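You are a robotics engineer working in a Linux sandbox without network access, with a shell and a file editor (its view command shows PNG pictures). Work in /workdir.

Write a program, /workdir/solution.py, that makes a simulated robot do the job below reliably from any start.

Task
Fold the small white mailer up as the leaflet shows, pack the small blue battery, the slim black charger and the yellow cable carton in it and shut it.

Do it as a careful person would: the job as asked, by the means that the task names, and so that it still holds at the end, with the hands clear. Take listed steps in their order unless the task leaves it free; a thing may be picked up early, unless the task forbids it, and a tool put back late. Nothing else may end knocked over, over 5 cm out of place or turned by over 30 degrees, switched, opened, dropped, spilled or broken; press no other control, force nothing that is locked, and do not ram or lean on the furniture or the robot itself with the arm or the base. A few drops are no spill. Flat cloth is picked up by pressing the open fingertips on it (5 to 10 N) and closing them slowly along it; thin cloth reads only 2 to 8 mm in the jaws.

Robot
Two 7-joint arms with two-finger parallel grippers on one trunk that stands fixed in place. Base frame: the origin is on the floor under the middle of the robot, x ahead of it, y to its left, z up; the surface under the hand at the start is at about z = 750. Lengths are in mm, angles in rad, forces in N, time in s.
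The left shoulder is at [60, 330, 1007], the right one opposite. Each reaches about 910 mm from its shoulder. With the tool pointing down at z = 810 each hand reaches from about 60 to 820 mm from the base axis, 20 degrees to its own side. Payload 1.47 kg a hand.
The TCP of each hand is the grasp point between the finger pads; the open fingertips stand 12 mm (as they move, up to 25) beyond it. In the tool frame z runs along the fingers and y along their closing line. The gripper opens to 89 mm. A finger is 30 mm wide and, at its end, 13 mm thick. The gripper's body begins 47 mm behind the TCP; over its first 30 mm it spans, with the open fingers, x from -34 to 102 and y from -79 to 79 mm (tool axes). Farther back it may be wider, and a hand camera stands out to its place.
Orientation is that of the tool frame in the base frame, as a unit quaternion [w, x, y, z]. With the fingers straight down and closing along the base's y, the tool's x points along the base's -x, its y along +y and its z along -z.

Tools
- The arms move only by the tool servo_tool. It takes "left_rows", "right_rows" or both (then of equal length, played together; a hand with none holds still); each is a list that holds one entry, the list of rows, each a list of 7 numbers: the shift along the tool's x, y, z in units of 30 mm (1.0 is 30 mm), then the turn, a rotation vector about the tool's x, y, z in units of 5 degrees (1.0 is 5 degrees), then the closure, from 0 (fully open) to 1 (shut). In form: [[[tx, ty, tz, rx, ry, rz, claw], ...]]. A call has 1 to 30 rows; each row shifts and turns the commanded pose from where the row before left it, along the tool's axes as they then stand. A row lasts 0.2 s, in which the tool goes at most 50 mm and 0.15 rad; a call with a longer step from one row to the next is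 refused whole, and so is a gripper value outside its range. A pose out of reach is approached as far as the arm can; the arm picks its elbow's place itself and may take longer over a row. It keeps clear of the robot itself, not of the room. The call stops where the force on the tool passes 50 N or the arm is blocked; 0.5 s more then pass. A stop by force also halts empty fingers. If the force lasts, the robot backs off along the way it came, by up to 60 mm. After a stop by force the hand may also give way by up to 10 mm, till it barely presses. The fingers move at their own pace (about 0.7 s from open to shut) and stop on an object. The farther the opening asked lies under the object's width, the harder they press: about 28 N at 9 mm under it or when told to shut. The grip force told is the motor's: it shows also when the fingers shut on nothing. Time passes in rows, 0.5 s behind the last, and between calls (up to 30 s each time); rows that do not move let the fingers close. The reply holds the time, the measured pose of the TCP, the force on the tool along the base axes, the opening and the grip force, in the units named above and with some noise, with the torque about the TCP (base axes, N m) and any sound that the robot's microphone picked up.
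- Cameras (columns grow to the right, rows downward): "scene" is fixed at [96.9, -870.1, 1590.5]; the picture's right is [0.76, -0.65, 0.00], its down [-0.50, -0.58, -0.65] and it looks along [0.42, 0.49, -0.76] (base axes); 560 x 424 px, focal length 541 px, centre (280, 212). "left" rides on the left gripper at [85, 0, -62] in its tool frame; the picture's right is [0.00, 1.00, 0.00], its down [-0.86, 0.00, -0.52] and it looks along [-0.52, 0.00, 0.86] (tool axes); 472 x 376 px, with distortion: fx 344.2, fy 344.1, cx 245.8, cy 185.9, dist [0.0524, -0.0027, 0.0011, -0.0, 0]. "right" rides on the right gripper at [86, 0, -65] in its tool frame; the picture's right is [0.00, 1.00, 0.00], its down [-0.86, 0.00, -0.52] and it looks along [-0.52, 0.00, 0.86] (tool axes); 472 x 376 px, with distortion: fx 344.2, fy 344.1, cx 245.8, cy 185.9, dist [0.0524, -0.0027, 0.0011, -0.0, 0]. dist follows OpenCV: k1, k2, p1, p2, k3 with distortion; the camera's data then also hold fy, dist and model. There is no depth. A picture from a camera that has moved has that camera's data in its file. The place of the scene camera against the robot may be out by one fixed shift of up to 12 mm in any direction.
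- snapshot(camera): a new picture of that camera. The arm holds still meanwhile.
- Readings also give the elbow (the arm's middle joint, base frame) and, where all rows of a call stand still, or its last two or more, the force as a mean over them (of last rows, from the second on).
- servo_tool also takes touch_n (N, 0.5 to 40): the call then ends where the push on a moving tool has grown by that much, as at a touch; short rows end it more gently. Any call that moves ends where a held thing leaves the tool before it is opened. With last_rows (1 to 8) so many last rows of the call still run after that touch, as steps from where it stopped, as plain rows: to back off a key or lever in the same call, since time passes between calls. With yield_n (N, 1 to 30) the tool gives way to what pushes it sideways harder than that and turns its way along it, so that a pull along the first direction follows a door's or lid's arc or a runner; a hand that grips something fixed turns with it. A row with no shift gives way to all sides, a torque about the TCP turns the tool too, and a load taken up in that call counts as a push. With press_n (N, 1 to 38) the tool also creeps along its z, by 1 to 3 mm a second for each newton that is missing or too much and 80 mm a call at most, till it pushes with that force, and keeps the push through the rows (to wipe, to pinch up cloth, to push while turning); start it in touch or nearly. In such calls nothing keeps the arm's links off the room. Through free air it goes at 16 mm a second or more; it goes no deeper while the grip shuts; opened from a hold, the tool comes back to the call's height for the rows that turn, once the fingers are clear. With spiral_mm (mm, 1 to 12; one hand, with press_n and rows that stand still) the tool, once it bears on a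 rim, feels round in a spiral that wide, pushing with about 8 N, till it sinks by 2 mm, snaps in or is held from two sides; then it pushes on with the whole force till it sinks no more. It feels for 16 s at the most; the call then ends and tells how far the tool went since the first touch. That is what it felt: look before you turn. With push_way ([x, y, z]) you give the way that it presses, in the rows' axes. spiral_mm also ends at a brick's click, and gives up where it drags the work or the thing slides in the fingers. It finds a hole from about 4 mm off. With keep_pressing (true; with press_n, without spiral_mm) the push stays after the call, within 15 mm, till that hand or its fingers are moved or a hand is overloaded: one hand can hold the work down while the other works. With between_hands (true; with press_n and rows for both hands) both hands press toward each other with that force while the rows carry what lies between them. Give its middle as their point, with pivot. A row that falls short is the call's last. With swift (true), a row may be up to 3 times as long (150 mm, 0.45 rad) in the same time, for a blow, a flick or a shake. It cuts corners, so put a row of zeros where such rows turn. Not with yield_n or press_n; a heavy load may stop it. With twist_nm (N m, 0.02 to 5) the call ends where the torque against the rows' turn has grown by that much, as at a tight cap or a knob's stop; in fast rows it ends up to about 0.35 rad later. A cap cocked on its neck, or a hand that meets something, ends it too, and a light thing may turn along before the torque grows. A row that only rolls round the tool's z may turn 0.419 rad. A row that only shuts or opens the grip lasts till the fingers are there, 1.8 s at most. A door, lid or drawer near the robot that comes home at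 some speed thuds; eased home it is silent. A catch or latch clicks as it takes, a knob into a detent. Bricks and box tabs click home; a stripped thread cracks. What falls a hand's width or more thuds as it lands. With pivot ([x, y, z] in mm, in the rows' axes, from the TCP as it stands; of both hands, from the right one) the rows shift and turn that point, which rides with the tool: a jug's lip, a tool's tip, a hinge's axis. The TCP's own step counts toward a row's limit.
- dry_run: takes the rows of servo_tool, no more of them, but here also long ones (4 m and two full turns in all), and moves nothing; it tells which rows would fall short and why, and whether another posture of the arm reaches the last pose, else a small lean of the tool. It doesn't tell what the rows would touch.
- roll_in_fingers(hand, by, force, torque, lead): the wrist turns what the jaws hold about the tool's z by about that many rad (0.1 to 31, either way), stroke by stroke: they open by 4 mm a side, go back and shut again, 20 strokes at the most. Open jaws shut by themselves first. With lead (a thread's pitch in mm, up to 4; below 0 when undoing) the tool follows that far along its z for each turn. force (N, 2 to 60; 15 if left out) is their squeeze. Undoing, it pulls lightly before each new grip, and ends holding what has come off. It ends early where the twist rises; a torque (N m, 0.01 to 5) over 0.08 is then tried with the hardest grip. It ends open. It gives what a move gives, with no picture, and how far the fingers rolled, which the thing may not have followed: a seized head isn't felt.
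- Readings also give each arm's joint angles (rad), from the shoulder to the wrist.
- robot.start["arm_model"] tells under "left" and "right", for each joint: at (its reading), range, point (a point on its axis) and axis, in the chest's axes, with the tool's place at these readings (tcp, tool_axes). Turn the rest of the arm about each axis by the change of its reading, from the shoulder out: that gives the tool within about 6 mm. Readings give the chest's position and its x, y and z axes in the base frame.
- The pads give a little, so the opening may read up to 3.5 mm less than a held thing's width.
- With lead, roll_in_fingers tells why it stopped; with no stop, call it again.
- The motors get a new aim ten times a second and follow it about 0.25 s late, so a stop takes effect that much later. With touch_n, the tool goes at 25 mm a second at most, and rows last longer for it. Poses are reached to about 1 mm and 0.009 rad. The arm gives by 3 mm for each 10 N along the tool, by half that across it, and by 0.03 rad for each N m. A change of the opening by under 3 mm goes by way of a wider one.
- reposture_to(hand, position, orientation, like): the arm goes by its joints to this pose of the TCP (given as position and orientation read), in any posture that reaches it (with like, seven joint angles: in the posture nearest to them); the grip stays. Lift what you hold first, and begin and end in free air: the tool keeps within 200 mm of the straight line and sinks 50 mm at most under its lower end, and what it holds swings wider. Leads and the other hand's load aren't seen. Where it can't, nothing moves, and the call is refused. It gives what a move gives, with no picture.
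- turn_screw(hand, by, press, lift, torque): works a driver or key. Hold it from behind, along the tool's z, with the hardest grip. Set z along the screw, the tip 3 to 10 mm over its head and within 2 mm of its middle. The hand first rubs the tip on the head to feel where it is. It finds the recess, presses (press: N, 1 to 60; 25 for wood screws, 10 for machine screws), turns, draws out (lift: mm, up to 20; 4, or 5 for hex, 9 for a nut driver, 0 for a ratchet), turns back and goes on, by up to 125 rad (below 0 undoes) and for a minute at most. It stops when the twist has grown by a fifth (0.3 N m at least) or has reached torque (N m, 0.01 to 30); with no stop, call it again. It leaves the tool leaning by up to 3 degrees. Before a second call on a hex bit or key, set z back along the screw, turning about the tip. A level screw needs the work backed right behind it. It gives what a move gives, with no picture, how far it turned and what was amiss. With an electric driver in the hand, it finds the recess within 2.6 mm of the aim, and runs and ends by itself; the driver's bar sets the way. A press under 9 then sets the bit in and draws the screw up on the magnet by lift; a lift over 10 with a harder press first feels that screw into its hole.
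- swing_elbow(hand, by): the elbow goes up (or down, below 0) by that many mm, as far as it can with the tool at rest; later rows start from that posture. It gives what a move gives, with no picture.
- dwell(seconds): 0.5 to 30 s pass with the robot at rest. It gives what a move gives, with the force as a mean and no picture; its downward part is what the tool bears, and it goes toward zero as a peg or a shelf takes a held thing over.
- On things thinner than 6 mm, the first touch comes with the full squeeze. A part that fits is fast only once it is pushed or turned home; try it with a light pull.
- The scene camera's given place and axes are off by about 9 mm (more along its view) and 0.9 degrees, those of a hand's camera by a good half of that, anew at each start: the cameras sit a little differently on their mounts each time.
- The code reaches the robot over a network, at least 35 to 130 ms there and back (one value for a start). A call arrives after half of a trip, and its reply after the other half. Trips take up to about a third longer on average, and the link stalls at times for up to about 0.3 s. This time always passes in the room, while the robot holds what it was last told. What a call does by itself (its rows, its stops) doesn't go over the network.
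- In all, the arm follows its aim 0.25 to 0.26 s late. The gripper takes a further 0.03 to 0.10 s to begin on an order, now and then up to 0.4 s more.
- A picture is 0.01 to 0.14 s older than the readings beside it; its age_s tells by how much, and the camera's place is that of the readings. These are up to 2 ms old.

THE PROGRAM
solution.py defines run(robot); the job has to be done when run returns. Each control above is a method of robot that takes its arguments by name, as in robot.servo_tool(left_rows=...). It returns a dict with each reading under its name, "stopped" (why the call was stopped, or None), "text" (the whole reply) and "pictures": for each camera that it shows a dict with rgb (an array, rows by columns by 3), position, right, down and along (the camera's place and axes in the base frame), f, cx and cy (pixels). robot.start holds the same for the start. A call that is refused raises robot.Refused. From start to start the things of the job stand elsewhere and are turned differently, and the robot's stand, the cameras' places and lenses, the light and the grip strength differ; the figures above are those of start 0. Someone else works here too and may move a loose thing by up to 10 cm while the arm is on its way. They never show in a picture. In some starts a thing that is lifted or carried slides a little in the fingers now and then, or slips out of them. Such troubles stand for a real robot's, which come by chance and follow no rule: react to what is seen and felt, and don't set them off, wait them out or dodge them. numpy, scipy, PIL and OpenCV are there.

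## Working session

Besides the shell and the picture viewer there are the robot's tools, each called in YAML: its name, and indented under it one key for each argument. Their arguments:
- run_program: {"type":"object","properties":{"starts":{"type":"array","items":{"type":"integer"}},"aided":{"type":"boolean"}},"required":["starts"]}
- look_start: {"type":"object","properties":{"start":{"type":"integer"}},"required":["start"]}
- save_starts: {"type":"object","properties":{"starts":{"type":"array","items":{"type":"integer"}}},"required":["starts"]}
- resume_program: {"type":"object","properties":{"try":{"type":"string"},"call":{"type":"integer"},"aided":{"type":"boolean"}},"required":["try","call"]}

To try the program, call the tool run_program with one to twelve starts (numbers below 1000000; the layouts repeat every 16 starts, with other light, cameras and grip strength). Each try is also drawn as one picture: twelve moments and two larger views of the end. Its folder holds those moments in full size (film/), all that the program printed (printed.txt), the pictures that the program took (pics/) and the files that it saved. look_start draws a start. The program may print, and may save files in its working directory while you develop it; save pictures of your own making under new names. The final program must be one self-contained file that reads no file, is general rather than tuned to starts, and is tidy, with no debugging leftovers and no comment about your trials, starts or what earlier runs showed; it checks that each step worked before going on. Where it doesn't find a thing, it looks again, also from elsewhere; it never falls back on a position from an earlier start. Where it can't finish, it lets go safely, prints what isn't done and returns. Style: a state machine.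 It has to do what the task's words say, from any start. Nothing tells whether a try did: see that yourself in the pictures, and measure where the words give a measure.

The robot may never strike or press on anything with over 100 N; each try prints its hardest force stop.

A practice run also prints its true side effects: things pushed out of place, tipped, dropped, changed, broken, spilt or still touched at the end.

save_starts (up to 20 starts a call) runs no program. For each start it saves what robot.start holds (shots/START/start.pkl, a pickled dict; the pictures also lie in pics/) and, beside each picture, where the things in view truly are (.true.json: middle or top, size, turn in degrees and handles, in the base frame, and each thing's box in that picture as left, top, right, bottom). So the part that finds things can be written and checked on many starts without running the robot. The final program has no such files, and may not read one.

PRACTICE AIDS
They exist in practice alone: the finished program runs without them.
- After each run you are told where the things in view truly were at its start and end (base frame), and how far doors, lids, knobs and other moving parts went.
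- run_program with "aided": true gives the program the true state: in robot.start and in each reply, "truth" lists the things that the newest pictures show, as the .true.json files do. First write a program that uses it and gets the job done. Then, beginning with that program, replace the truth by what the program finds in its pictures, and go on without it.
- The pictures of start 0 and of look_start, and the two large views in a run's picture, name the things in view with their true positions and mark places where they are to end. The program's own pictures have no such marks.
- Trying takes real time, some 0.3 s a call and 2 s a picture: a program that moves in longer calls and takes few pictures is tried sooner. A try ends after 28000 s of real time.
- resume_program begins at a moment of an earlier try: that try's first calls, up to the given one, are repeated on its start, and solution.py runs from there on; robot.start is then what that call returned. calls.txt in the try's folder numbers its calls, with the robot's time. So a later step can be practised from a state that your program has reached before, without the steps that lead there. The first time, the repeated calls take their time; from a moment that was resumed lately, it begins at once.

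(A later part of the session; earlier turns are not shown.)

```bash
cd /workdir; ls dev runs | head -100; wc -l dev/*.py
```

```text
dev:
build.sh
e1.py
e10.py
e11.py
e12.py
e13.py
e2.py
e3.py
e4.py
e5.py
e6.py
e7.py
e8.py
e9.py
fitik.py
fitk.py
geo.py
last.sh
lib0.py
lib1.py
mock.py
mont.py
r1.py
r2.py
s1.py
vis.py

runs:
002_start0
003_start8
004_start8
005_start8
006_start8
007_start8
008_start8
009_start8
010_start8
011_start13
011_start8
011_start9
012_start8
013_start8
014_start8
015_start8
016_start8
017_start8
018_start8
019_start8
020_start8
021_start8
022_start8
023_start8
024_start8
025_start8
026_start8
027_start8
028_start8
029_start8
030_start8
031_start8
032_start8
033_start8
034_start9
035_start8
036_start8
037_start8
038_start8
039_start8
040_start8
041_start8
042_start8
043_start8
044_start8
045_start8
   15 dev/e1.py
   39 dev/e10.py
   23 dev/e11.py
   21 dev/e12.py
   30 dev/e13.py
   28 dev/e2.py
   28 dev/e3.py
   13 dev/e4.py
   23 dev/e5.py
   20 dev/e6.py
   46 dev/e7.py
   16 dev/e8.py
   20 dev/e9.py
   22 dev/fitik.py
   21 dev/fitk.py
  128 dev/geo.py
  100 dev/lib0.py
  181 dev/lib1.py
   70 dev/mock.py
   15 dev/mont.py
    8 dev/r1.py
   11 dev/r2.py
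  173 dev/s1.py
   23 dev/vis.py
 1074 total
```

```bash
cd /workdir; cat dev/lib1.py
```

```text
import math, time, pickle, sys
from collections import namedtuple
import numpy as np
import cv2
from scipy.spatial.transform import Rotation

X, Y, Z = np.eye(3)
HANDS = ('left', 'right')
SIDE = {'left': -1, 'right': 1}
OTHER = {'left': 'right', 'right': 'left'}
SHOULDER = {'left': np.array([60., 330.]), 'right': np.array([60., -330.])}
_log = open('log.txt', 'w')
def log(*a): print(*a, file=_log, flush=True)
def vec(*a): return np.array(a, float)
def unit(v): return np.asarray(v, float) / np.linalg.norm(v)
def sind(a): return math.sin(math.radians(a))
def cosd(a): return math.cos(math.radians(a))
def wrap(a): return (a + 180) % 360 - 180
def heading(v): return math.degrees(math.atan2(v[1], v[0]))
def flat(azimuth): return vec(cosd(azimuth), sind(azimuth), 0)
def expm(rotvec): return cv2.Rodrigues(np.asarray(rotvec, float))[0]
def logm(R): return Rotation.from_matrix(R).as_rotvec()
def rot(axis, deg): return expm(unit(axis) * math.radians(deg))
def tip_length(claw):
    return float(np.interp(claw, np.linspace(0, 1, 9), [12.1, 16.4, 19.6, 22.0, 23.8, 24.9, 25.4, 25.2, 24.4]))
def claw_for(width): return 1 - width / 88.9
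def upright(azimuth):
    x = flat(azimuth)
    return np.column_stack([x, np.cross(-Z, x), -Z])
def grip(camera, lean_to=0., lean=0.):
    return rot(flat(lean_to + 90), lean) @ upright(camera)
def swing_twist(R):
    axis = np.cross(-Z, R[:, 2]); n = np.linalg.norm(axis)
    swing = axis / n * math.atan2(n, -R[2, 2]) if n > 1e-9 else np.zeros(3)
    return swing, heading(expm(-swing) @ R[:, 0])

Way = namedtuple('Way', 'p R claw rows')
def tip_at(point, R, claw=1., off=(0, 0, 0), rows=1):
    return Way(vec(*point) - R @ (vec(*off) + tip_length(claw) * Z), R, claw, rows)
def mirrored(w, side):
    if side > 0: return w
    M = np.diag([-1., 1, 1])
    return w._replace(p=M @ w.p, R=M @ w.R @ np.diag([1., -1, 1]))

class Arm:
    """Foresees the joint angles: the arm follows the tool with the least joint motion."""
    def __init__(s, model, chest):
        s.m = {k: np.array(v, float) for k, v in model.items()}; s.chest = vec(*chest)
    def forward(s, q):
        R, t, axes, points = np.eye(3), s.chest, [], []
        for a, c, turn in zip(s.m['axis'], s.m['point'], q - s.m['at']):
            axes.append(R @ a); points.append(R @ c + t)
            S = expm(a * turn); t = t + R @ (c - S @ c); R = R @ S
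        return R @ s.m['tcp'] + t, R @ s.m['tool_axes'].T, np.array(axes), np.array(points)
    def follow(s, q, p, R):
        for _ in range(2):
            at, S, axes, points = s.forward(q)
            J = np.r_[np.cross(axes, at - points).T / 300, axes.T]
            q = q + J.T @ np.linalg.solve(J @ J.T + 1e-4 * np.eye(6), np.r_[(p - at) / 300, logm(R @ S.T)])
        return q
    def elbow(s, q): return s.forward(q)[3][3]
    def slack(s, q):
        """How far the elbow lies under the top of its circle."""
        points = s.forward(q)[3]; axis = unit(points[5] - points[0]); d = points[3] - points[0]; d -= axis * (d @ axis)
        return np.linalg.norm(d) * math.sqrt(1 - axis[2] ** 2) - d[2]

ELBOW_OUT = {'left': 405, 'right': 470}
class Bot:
    def __init__(s, robot):
        global BOT; BOT = s
        s.r = robot; s.last = robot.start; s.card = {}; s.tag = ''; s.mock = type(robot).__name__ == 'Fake'
        s.claw = {h: min(1., max(0., claw_for(robot.start[h+'_width']))) for h in HANDS}
        for h in HANDS:
            if robot.start[h+'_gripper_force'] > 10: s.claw[h] = 1.
        s.n = 0; s.o = vec(0, 0, 0); s.F = np.eye(3); s.truth = {}
        s.arm = {h: Arm(robot.start['arm_model'][h], robot.start['chest position']) for h in HANDS}
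        s.cmd = {h: s.wpose(h) for h in HANDS}; s.note(robot.start)
    def note(s, r):
        for t in r.get('truth', []): s.truth[t['name']] = t
    def wpose(s, h):
        w, x, y, z = s.last[h+'_orientation']
        return vec(*s.last[h+'_position']), Rotation.from_quat([x, y, z, w]).as_matrix()
    def loc(s, p, R): return s.F.T @ (p - s.o), s.F.T @ R
    def pose(s, h): return s.loc(*s.wpose(h))
    def aim(s, h): return Way(*s.loc(*s.cmd[h]), s.claw[h], 1)
    def tip(s, h):
        p, R = s.pose(h); return p + R[:, 2] * tip_length(claw_for(s.last[h+'_width']))
    def force(s, h): return s.F.T @ vec(*s.last.get(h+'_mean force', s.last[h+'_ft_force']))
    def give(s, h):
        """The arm's compliance in mm/N, which depends on how far it reaches out."""
        out = s.cmd[h][0][:2] - SHOULDER[h]; k = 450 / np.linalg.norm(out); A = s.F.T @ rot(Z, heading(out))
        K = np.array([[1.72, 0, -0.95 * k ** 0.6], [0, 1.17 * k ** 0.9, 0], [-0.95 * k ** 0.6, 0, 2.11 * k]])
        return A @ np.linalg.inv(K) @ A.T
    def joints(s, h): return vec(*s.last[h + '_joint angles'])
    def plan(s, h, ways, step, turn):
        p, R = s.cmd[h]; claw = s.claw[h]; poses = []; q = s.joints(h)
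        swing, az = swing_twist(R)
        for w in ways:
            p1, R1 = s.o + s.F @ w.p, s.F @ w.R
            swing1, az1 = swing_twist(R1); near = wrap(az1 - az)
            claw = claw if w.claw is None else w.claw
            for roll in (near, near - math.copysign(360, near)):
                angle = math.hypot(np.linalg.norm(swing1 - swing), math.radians(roll))
                n = max(w.rows, math.ceil(np.linalg.norm(p1 - p) / step - 1e-6), math.ceil(angle / turn))
                part = [(p + t * (p1 - p), expm(swing + t * (swing1 - swing)) @ upright(az + t * roll), claw) for t in np.arange(1, n + 1) / n]
                q1 = q
                for pose in part: q1 = s.arm[h].follow(q1, *pose[:2])
                if abs(q1[6]) < math.pi or abs(near) < 25: break
            poses += part; p, swing, az, q = p1, swing1, az + roll, q1
        return poses
    def tucked(s, h, poses):
        """How many of the poses the arm passes before its elbow would swing out."""
        q = s.joints(h); arm = s.arm[h]; before = -SIDE[h] * arm.elbow(q)[1]
        for i, (p, R, _) in enumerate(poses):
            q = arm.follow(q, p, R); out = -SIDE[h] * arm.elbow(q)[1]
            if out > max(ELBOW_OUT[h], before + 1) and arm.slack(q) > 2: return i
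        return len(poses)
    def go(s, ways, step=40., turn=0.12, **kw):
        todo = {h: s.plan(h, w, step, turn) for h, w in ways.items() if w}
        n = max(map(len, todo.values()))
        for ps in todo.values(): ps += [ps[-1]] * (n - len(ps))
        while n:
            count = min(n, 30); i = 0
            for h, ps in todo.items():
                if s.tucked(h, ps[:count]) < count and s.arm[h].slack(s.joints(h)) > 1:
                    s.last = s.r.swing_elbow(hand=h, by=200); s.n += 1; log('   swing', h, np.round(s.last[h + '_elbow']))
                count = min(count, max(2, s.tucked(h, ps[:count])))
            plan = {h: ps[:count] for h, ps in todo.items()}; todo = {h: ps[count:] for h, ps in todo.items()}; n -= count
            rows = {}; dist = {}
            for h, ps in plan.items():
                p, R = s.cmd[h]; out = []; dist[h] = 0
                for p1, R1, claw in ps[i:i+30]:
                    out.append([round(float(x), 5) for x in (*(R.T @ (p1 - p) / 30), *(np.degrees(logm(R.T @ R1)) / 5), claw)])
                    dist[h] += np.linalg.norm(p1 - p); p, R = p1, R1
                rows[h + '_rows'] = [out]; s.claw[h] = claw; s.cmd[h] = (p, R)
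            s.last = s.r.servo_tool(**rows, **kw); s.n += 1; s.note(s.last)
            odd = [l for l in s.last['text'].split('\n') if l.split(':')[0].replace('left_','').replace('right_','') not in ('clock','position','orientation','ft_force','torque','width','gripper_force','joint angles','elbow','chest position','chest axes','mean force','still pressing with') and 'stops so far' not in l and 'allow a turn' not in l and 'as much as was asked' not in l]
            if odd: log('   ODD', s.n, [o.replace('approached as far as the arm can', '')[:170] for o in odd], [np.round(s.last[h+'_joint angles'], 1).tolist() for h in HANDS] if 'reach' in str(odd) else '')
            if s.last['left_elbow'][1] > 415: log('   ELBOW', s.last['left_elbow'])
            if getattr(s, 'verbose', 0): s.say('.', list(plan))
            bad = s.last['stopped'] or any('out of reach' in l for l in odd)
            for h in HANDS if bad else plan:
                p, R = s.wpose(h); q, S = s.cmd[h]
                if bad or 'press_n' in kw or 'yield_n' in kw: s.cmd[h] = (p, R)
                elif np.linalg.norm(s.last[h+'_ft_force']) < 2.5:
                    g = min(0.7, 0.1 + dist[h] / 150)
                    s.cmd[h] = (q + g * (p - q), expm(0.5 * logm(R @ S.T)) @ S)
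            if bad and 'touch_n' not in kw: raise RuntimeError('stopped')
            if bad: return False
        return True
    def fast(s, ways): return s.go(ways, step=80., turn=0.33, swift=True)
    def shifted(s, h, d=(0, 0, 0), claw=None, rows=1):
        w = s.aim(h); return Way(w.p + vec(*d), w.R, claw, rows)
    def by(s, h, d=(0, 0, 0), claw=None, rows=1, **kw): return s.go({h: [s.shifted(h, d, claw, rows)]}, **kw)
    def way(s, h, d): return [float(x) for x in s.aim(h).R.T @ unit(d)]
    def press(s, h, n, d=-Z, rows=3, keep=True):
        return s.by(h, rows=rows, press_n=n, keep_pressing=keep, push_way=s.way(h, d))
    def snap(s, cam):
        r = s.r.snapshot(camera=cam); s.n += 1; s.note(r); s.shot = r
        return r
    def say(s, tag, hs=HANDS):
        if s.mock: s.r.rec[-1]['tag'] = tag
        L = s.last; f = lambda a: '(' + ' '.join('%.1f' % x for x in a) + ')'
        log(f'[{s.n}] {tag} t={L["clock"]}', *[f'{h[0]}: {f(s.tip(h))} F{f(s.force(h))} w{L[h+"_width"]}' for h in hs], s.angles(L))
    def angles(s, r):
        o = ' '.join(f"{''.join(w[0] for w in t['name'][19:].split())}={t['now']:.0f}" for t in r.get('truth', []) if 'now' in t and 'mailer' in t['name'] and abs(t['now']) > 0.6)
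        for t in r.get('truth', []):
            if t['name'] == 'small white mailer': o += f" M={np.round(s.F.T @ (vec(*t['centre']) - s.o))} y{t['yaw']:.0f} t{t['tilt']}"
        return o
    def frame(s, x, y, yaw=-90): s.o = vec(x, y, 750.); s.F = rot(Z, yaw)
    def true_frame(s):
        t = s.truth['small white mailer']; s.o = vec(*t['centre'][:2], 750.); s.F = rot(Z, t['yaw'])
    def dry(s, ways, step=40., turn=0.12):
        plan = {h: s.plan(h, w, step, turn) for h, w in ways.items() if w}
        n = max(map(len, plan.values())); rows = {}
        for h, ps in plan.items():
            ps += [ps[-1]] * (n - len(ps)); p, R = s.cmd[h]; out = []
            for p1, R1, claw in ps:
                out.append([round(float(x), 5) for x in (*(R.T @ (p1 - p) / 30), *(np.degrees(logm(R.T @ R1)) / 5), claw)]); p, R = p1, R1
            rows[h + '_rows'] = [out]
        return s.r.dry_run(**rows), plan
```

```bash
cd /workdir; cat dev/s1.py; cat dev/r1.py
```

```text
CARD = 2.8
CREASE = 51.6        # front and back creases, from the middle of the floor
WALL = 62.7
TIP = (15., 8.3)     # half sizes of the shut fingertips

def corner(point, R, towards, rows=1):
    """Shut fingers with the edge of their tip that lies `towards` a direction at `point`."""
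    return tip_at(point, R, off=(math.copysign(TIP[0], R[:, 0] @ towards), 0, 0), rows=rows)

class Job:
    def __init__(s, robot):
        s.b = Bot(robot); s.b.true_frame(); s.b.floor = 0
    def own(s, h, w): return mirrored(w, SIDE[h])
    def bear(s, h, F):
        d = 0.9 * s.b.give(h) @ (s.b.force(h) - F)
        return s.b.shifted(h, d, rows=max(2, math.ceil(np.linalg.norm(d) / 3.5)))
    def settle(s, h, F, n=2):
        for i in range(n): s.b.go({h: [s.bear(h, F * (0.75 if i == 0 and n > 1 else 1))]})
    def press(s, h, point, R, force, first=False):
        b = s.b; at = lambda z: corner(vec(*point, z), R, -Z)
        b.go({h: [at(14 if first else 6)]})
        if b.by(h, (0, 0, -24 if first else -9), step=2, touch_n=2.5) and not b.mock: raise RuntimeError('no touch')
        b.say('touch', [h])
        s.settle(h, vec(0, 0, force))
    def lever(s, h, holder, edge, inward, radius, push, end, hold_force=0):
        """Pushes on a flat panel's edge and lifts it by friction about its crease."""
        b = s.b; R = b.aim(h).R
        b.go({h: [corner(edge - 4 * inward + 5 * Z, R, inward), corner(edge - 4 * inward - 0.6 * Z, R, inward, 2)]})
        for i in range(7):
            ways = {h: [b.shifted(h, inward * (3.5 if push > 10 else 2.5) + Z * (0.7 if b.force(h)[2] > 2.5 else 0.3 - b.tip(h)[2] if b.tip(h)[2] > 0.5 else 0), rows=2)]}
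            if hold_force: ways[holder] = [s.bear(holder, hold_force * Z + inward * (3 - 0.4 * b.force(h) @ inward))]
            b.go(ways); b.say('push')
            if -b.force(h) @ inward > 0.7 * push or (b.mock and i == 0): break
        else: return 0.
        start = b.tip(h); angle = 0.; reach = radius - push / 1.6
        arc = lambda a: reach * (sind(a) * Z - cosd(a) * inward)
        for i in range(14):
            out = sind(angle) * Z - cosd(angle) * inward
            step = min(4 + 3.5 * i, 12, end + 2 - angle)
            b.go({h: [b.shifted(h, arc(angle + step) - arc(angle) - out * np.clip((push - b.force(h) @ out) / 2, -3, 4) * (not b.mock), rows=3)]})
            d = b.tip(h) - start; now = heading((radius - d @ inward, d[2])); b.say(f'up {now:.0f}')
            if b.force(h) @ out < 0.25 * push and not b.mock: return angle
            angle = now
            if angle > end - 2: break
        return angle
    def front_wall(s, worker, lean_to):
        b = s.b; holder = OTHER[worker]; side = SIDE[worker]; m = lambda w: s.own(worker, w)
        RH = grip(lean_to, lean_to, 25); P = grip(90)
        b.fast({holder: [corner(vec(-8 * side, 24, 150) + 90 * flat(lean_to), RH, -Z), corner((-8 * side, 24, 25), RH, -Z)],
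                worker: [m(corner((60, -150, 150), P, Y))]})
        b.go({worker: [m(corner((22, -120, 25), P, Y))]})
        s.press(holder, (-8 * side, 24), RH, 32, True); b.say('held')
        got = s.lever(worker, holder, vec(22 * side, -CREASE - WALL, 0), Y, WALL, 14, 50, 32)
        b.card['fw'] = 21
        P = grip(90, 270, 18)
        def at(a, r):
            wall = lambda a, r: vec(50, -CREASE - r * cosd(a) - 1.4 * sind(a), 1.4 + r * sind(a) - 1.4 * cosd(a))
            point = wall(a, r) if a > 72 else wall(a, WALL) + P[:, 2] * min(WALL - r, wall(a, WALL)[2] - 12)
            return m(corner(point, P, Y))
        first = at(21, 48)
        b.go({worker: [b.shifted(worker, (0, -25, 12), rows=2), first._replace(p=first.p + vec(0, -16, 25)), first._replace(p=first.p + vec(0, -16, 0))]}); b.say('behind')
        path = [at(a, np.interp(a, (72, 130), (46, 55))) for a in np.linspace(21, 130, 14)]
        b.go({worker: path}); b.card['fw'] = 130; b.say('130')
        for dz in (-12, -6, -5, -5):
            b.by(worker, (0, 1, dz), rows=3); b.card['fw'] = 146; b.say('down')
            if b.force(worker)[2] > 19: break
        b.go({worker: [path[-1]._replace(rows=2), path[-4], path[-7], path[-9], path[-9]._replace(p=path[-9].p + vec(0, -10, 50))]}); b.card['fw'] = 78; b.say('rest')
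        b.fast({holder: [b.shifted(holder, (0, 0, 30), rows=2), corner((-45 * side, 84, 25), RH, -Z)], worker: [b.shifted(worker, (0, 0, 20), rows=3), s.jaws(worker, 42, 95, -8)]})
        s.clamp(worker, 0)
        s.press(holder, (-45 * side, 84), RH, 25); b.say('back held')
        w = b.aim(worker); arc = lambda a: w._replace(p=w.p + 2 * CREASE * vec(0, 1 - cosd(a), sind(a)))
        b.go({worker: [arc(a) for a in np.linspace(5, 54, 9)] + [arc(54)]}); b.say('reverse')
        b.go({worker: [arc(a) for a in (45, 36, 28, 20)]}); b.say('eased')
        b.go({holder: [b.shifted(holder, (0, 0, 20), rows=3), b.shifted(holder, vec(0, 0, 90) + 20 * flat(lean_to))], worker: [arc(20)._replace(rows=3), arc(0)._replace(rows=2)]}); b.card['bw'] = 22; b.say('let go')
    def jaws(s, h, width, z, v=0., lean=0., u=50):
        return s.own(h, tip_at((u, -CREASE + v, z), grip(0, 0, lean), claw_for(width)))
    def clamp(s, h, force=15, lean=0.):
        b = s.b; z = 6.5 + TIP[0] * sind(lean)
        b.go({h: [s.jaws(h, 42, 80, -8, lean), s.jaws(h, 42, z, -8, lean)] + [s.jaws(h, w, z, v, lean) for w, v in ((30, -7), (20, -6), (12, -4), (6, -1.5), (0, 0), (0, 0), (0, 0))]})
        b.card['fw'] = 90; b.say('pinched'); s.anchor = vec(b.tip(h)[0], -CREASE, 0)
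        if force:
            b.by(h, -force * b.give(h) @ Z, rows=4); s.follow(h); b.say('clamped')
    def unclamp(s, h, lean=0.):
        b = s.b; z = 6.5 + TIP[0] * sind(lean)
        b.go({h: [s.jaws(h, 0, z, 0, lean)._replace(rows=2)] + [s.jaws(h, w, z, v, lean) for w, v in ((8, -2), (16, -5), (28, -7), (42, -8), (42, -8))] + [s.jaws(h, 42, 90, -8, lean)]})
        b.card['fw'] = 78; b.say('released')
    def park(s, h, claw=1.): return s.own(h, tip_at((230, -20, 170), grip(20), claw))
    def carry(s, worker, place):
        b = s.b; holder = OTHER[worker]; w = b.aim(worker); F0 = b.F
        b.o, b.F = vec(*place, b.o[2]), rot(Z, -90); turn = b.F.T @ F0; up = 75 * Z
        b.fast({holder: [b.shifted(holder, (0, 0, 60)), s.park(holder)]})
        b.go({worker: [b.shifted(worker, up, rows=4)]}); b.say('lifted')
        b.go({worker: [w._replace(p=turn @ w.p + up, R=turn @ w.R), w._replace(p=w.p + up, rows=2)]}, step=30)
        b.go({worker: [w._replace(rows=5)]}); b.say('carried')
    def shift(s, h, place, force=15):
        b = s.b; s.follow(h); w = b.aim(h); up = b.give(h) @ b.force(h) + 8 * Z
        b.go({h: [b.shifted(h, up, rows=2)]})
        b.o = vec(*place, b.o[2])
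        b.go({h: [w._replace(p=w.p + up), w._replace(p=w.p + up - 8 * Z, rows=2)]}, step=30); b.say('shifted')
        s.settle(h, force * Z); s.follow(h); b.say('clamped')
    def follow(s, h):
        """Moves the box's frame along with the fingers that hold it."""
        b = s.b; d = b.tip(h) - s.anchor; b.o = b.o + b.F @ vec(d[0], d[1], 0)
    def back_wall(s, worker):
        b = s.b; holder = OTHER[worker]; m = lambda w: s.own(worker, w)
        RH = s.own(holder, Way(Z, grip(0, 0, 25), 1, 1)).R; spot = (170 * SIDE[holder], 0)
        b.fast({holder: [corner((*spot, 25), RH, -Z)]})
        s.press(holder, spot, RH, 28)
        s.unclamp(worker)
        P = grip(90, 0, 15)
        def at(a, r, back=0.):
            wall = lambda r: vec(-10, CREASE + r * cosd(a) + 1.4 * sind(a) + back, 1.4 + r * sind(a) - 1.4 * cosd(a))
            return m(corner(wall(r) if a > 90 else wall(217) - (217 - r) * Z, P, -Y))
        first = at(22, 190, 22)
        b.fast({worker: [first._replace(p=vec(90 * SIDE[worker], 0, 170)), first._replace(p=first.p + 90 * Z)]})
        b.go({worker: [first]}); b.say('behind')
        up = [at(a, 190) for a in np.linspace(22, 118, 17)]
        down = [at(a, r) for a, r in ((124, 175), (128, 150), (131, 125), (132, 100), (132, 78), (132, 55))]
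        b.go({worker: up}); b.card['bw'] = 118; b.say('118')
        b.go({worker: down}); b.card['bw'] = 132; b.say('132')
        for a in (143, 150, 156, 161, 165, 169, 173, 177):
            b.go({worker: [at(a, 56)._replace(rows=3)]}); b.card['bw'] = 150
            c = b.tip(worker); now = 180 - heading((CREASE - c[1] + TIP[0], c[2] - 5)); b.say(f'down {now:.0f}')
            if b.force(worker)[2] > 27 or now > 157: break
        b.go({worker: [down[-1]._replace(rows=2)] + down[-2::-1] + [up[-1]]}); b.card['bw'] = 118
        b.go({worker: [at(a, 190) for a in (108, 98, 88, 78, 70)] + [at(70, 240)]}); b.card['bw'] = 77; b.say('rest')
        b.fast({worker: [m(tip_at((90, 20, 260), grip(45), 1.)), s.jaws(worker, 42, 130, -8, 7)]})
        s.clamp(worker, 15, 7)
        b.fast({holder: [b.shifted(holder, (0, 0, 25), rows=2), b.shifted(holder, (15 * SIDE[holder], 0, 60))]})
    def ears(s, h):
        b = s.b; m = lambda w: s.own(h, w); n = 'lr'[h == 'right']
        for back, z, az, roll in ((-1, 26, -6, -14), (1, 27, 0, -18)):
            R = grip(180 + az + roll, az, 65)
            def at(a, r=34., out=0., clear=0.):
                along = flat(-back * a); normal = flat(back * (90 - a))
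                half = TIP[0] * abs(R[:, 0] @ normal) + TIP[1] * abs(R[:, 1] @ normal)
                return m(tip_at(vec(84.7 + out, back * CREASE, z) + r * along + (1.4 + half + clear) * normal, R))
            b.fast({h: [m(tip_at((160, -70, 120), R))] * (back < 0) + [at(0, 34, 28, 24)]})
            b.go({h: [at(0, 34, 0, 20)]}); b.say('behind')
            name = n + 'fb'[back > 0] + 'e'
            for a0, a1 in ((0, 48), (60, 96), (108, 152)):
                b.go({h: [at(a) for a in np.linspace(a0, a1, 5)]}); b.card[name] = a1; b.say(f'ear {a1}')
            b.go({h: [at(a) for a in (135, 115, 95, 78)] + [at(78, 34, 45)]}); b.card[name] = 80; b.say('rest')
        b.fast({h: [b.shifted(h, (20 * SIDE[h], -30, 80))]})
    def side_wall(s, h):
        b = s.b; side = SIDE[h]; m = lambda w: s.own(h, w); n = 'lr'[h == 'right']; holder = OTHER[h]
        def posture(lean, away=17): return rot(X, away) @ grip(90, 0, lean)
        def at(u, z, lean): return m(tip_at((u, -8, z), posture(lean, np.interp(u, (100, 180), (12, 0)))))
        def on(crease, a, r, lean):
            """Shut fingers against a panel that stands at angle a, at r from its crease."""
            return at(*(vec(*crease, 0) + r * flat(a) + (1.4 + TIP[1] * abs(sind(a + lean))) * flat(a - 90))[:2], lean)
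        def jaws(z, lean, width, u=89.):
            """Open fingers, with the lower pad's edge at u, z."""
            return m(tip_at((u - width / 2 * cosd(lean), -8, z + width / 2 * sind(lean)), posture(lean, np.interp(lean, (10, 60), (17, 12))), claw_for(width)))
        FOOT, KNEE = (88.2, 1.4), (88.2, 64.5)
        w = b.aim(holder); w = w._replace(p=w.p + b.give(holder) @ b.force(holder)); edge = vec(-88 * side, 0, -2); T = rot(Y, -side * 6)
        b.go({h: [at(250, 70, 33), at(250, 20, 33)], holder: [w._replace(rows=2), w._replace(p=edge + T @ (w.p - edge) + 1.5 * Z, R=T @ w.R, rows=4)]}); b.say('tilted')
        b.go({h: [at(235, 9, 31), at(210, 8, 31)]}); b.say('under')
        b.go({h: [on(FOOT, a, 112, 33) for a in (8, 12, 16, 20, 24)], holder: [w._replace(rows=5)]}); b.card[n + 'ow'] = 30; b.say('lifted')
        s.settle(holder, 16 * Z); s.follow(holder)
        b.go({h: [on(FOOT, a, np.interp(a, (30, 80), (110, 92)), 33) for a in np.linspace(30, 91, 8)]}); b.card[n + 'ow'] = 90; b.say('raised')
        b.go({h: [on(KNEE, a, 28, 33) for a in np.linspace(100, 140, 4)]}); b.card[n + 'wt'] = 50; b.say('bent')
        b.go({h: [on(KNEE, a, 28, 33) for a in np.linspace(152, 180, 3)]}); b.card[n + 'wt'] = 95; b.say('bent')
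        b.go({h: [on(KNEE, a, 28, 33) for a in (165, 150, 135)] + [at(*a) for a in ((88, 84, 40), (100, 75, 48), (104, 60, 55), (98, 47, 60))]}); b.card[n + 'wt'] = 45; b.say('back')
        b.go({h: [jaws(48, 60, w, u) for w, u in ((10, 93), (22, 91), (34, 90), (46, 90), (58, 90), (58, 90))]}); b.say('opened')
        for part, T in ((((50, 51, 54), (51, 40, 50)), 155), (((51, 30, 48), (50, 20, 46), (46, 13, 42)), 190), (((40, 8, 38), (34, 5, 35), (28, 4, 33), (24, 4, 32)), 235)):
            b.go({h: [jaws(*a)._replace(rows=2) for a in part]}); b.card.update({n + 'wt': min(100, T - 90), n + 'iw': max(0, T - 190)}); b.say('over')
        for ws in ((26, 20, 20), (15, 11, 11), (6, .1, .1, .1)):
            b.go({h: [jaws(24, 3, w, min(89, 84.8 + w / 2)) for w in ws]}); b.card[n + 'iw'] = 90; b.card[n + 'wt'] = 90; b.say('squeezed')
        b.go({h: [jaws(24, 3, w, 84.8 + w / 2) for w in (14, 22, 30, 36, 36)]}); b.say('opened')
        b.go({h: [jaws(110, 3, 36, 102.8)]}); b.say('clear')
        b.snap(h)
def run(robot):
    j = Job(robot); b = j.b; W, A = 'right', 'left'
    try:
        b.frame(395, 20); b.card.update(fw=90, bw=19)
        if b.mock: b.fast({W: [j.jaws(W, 0, 6, 0, 0)], A: [j.park(A)]})
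        j.back_wall(W); j.shift(W, (395, -60)); j.ears(A)
        j.side_wall(A)
    except RuntimeError as e: log('ABORT', e)
```

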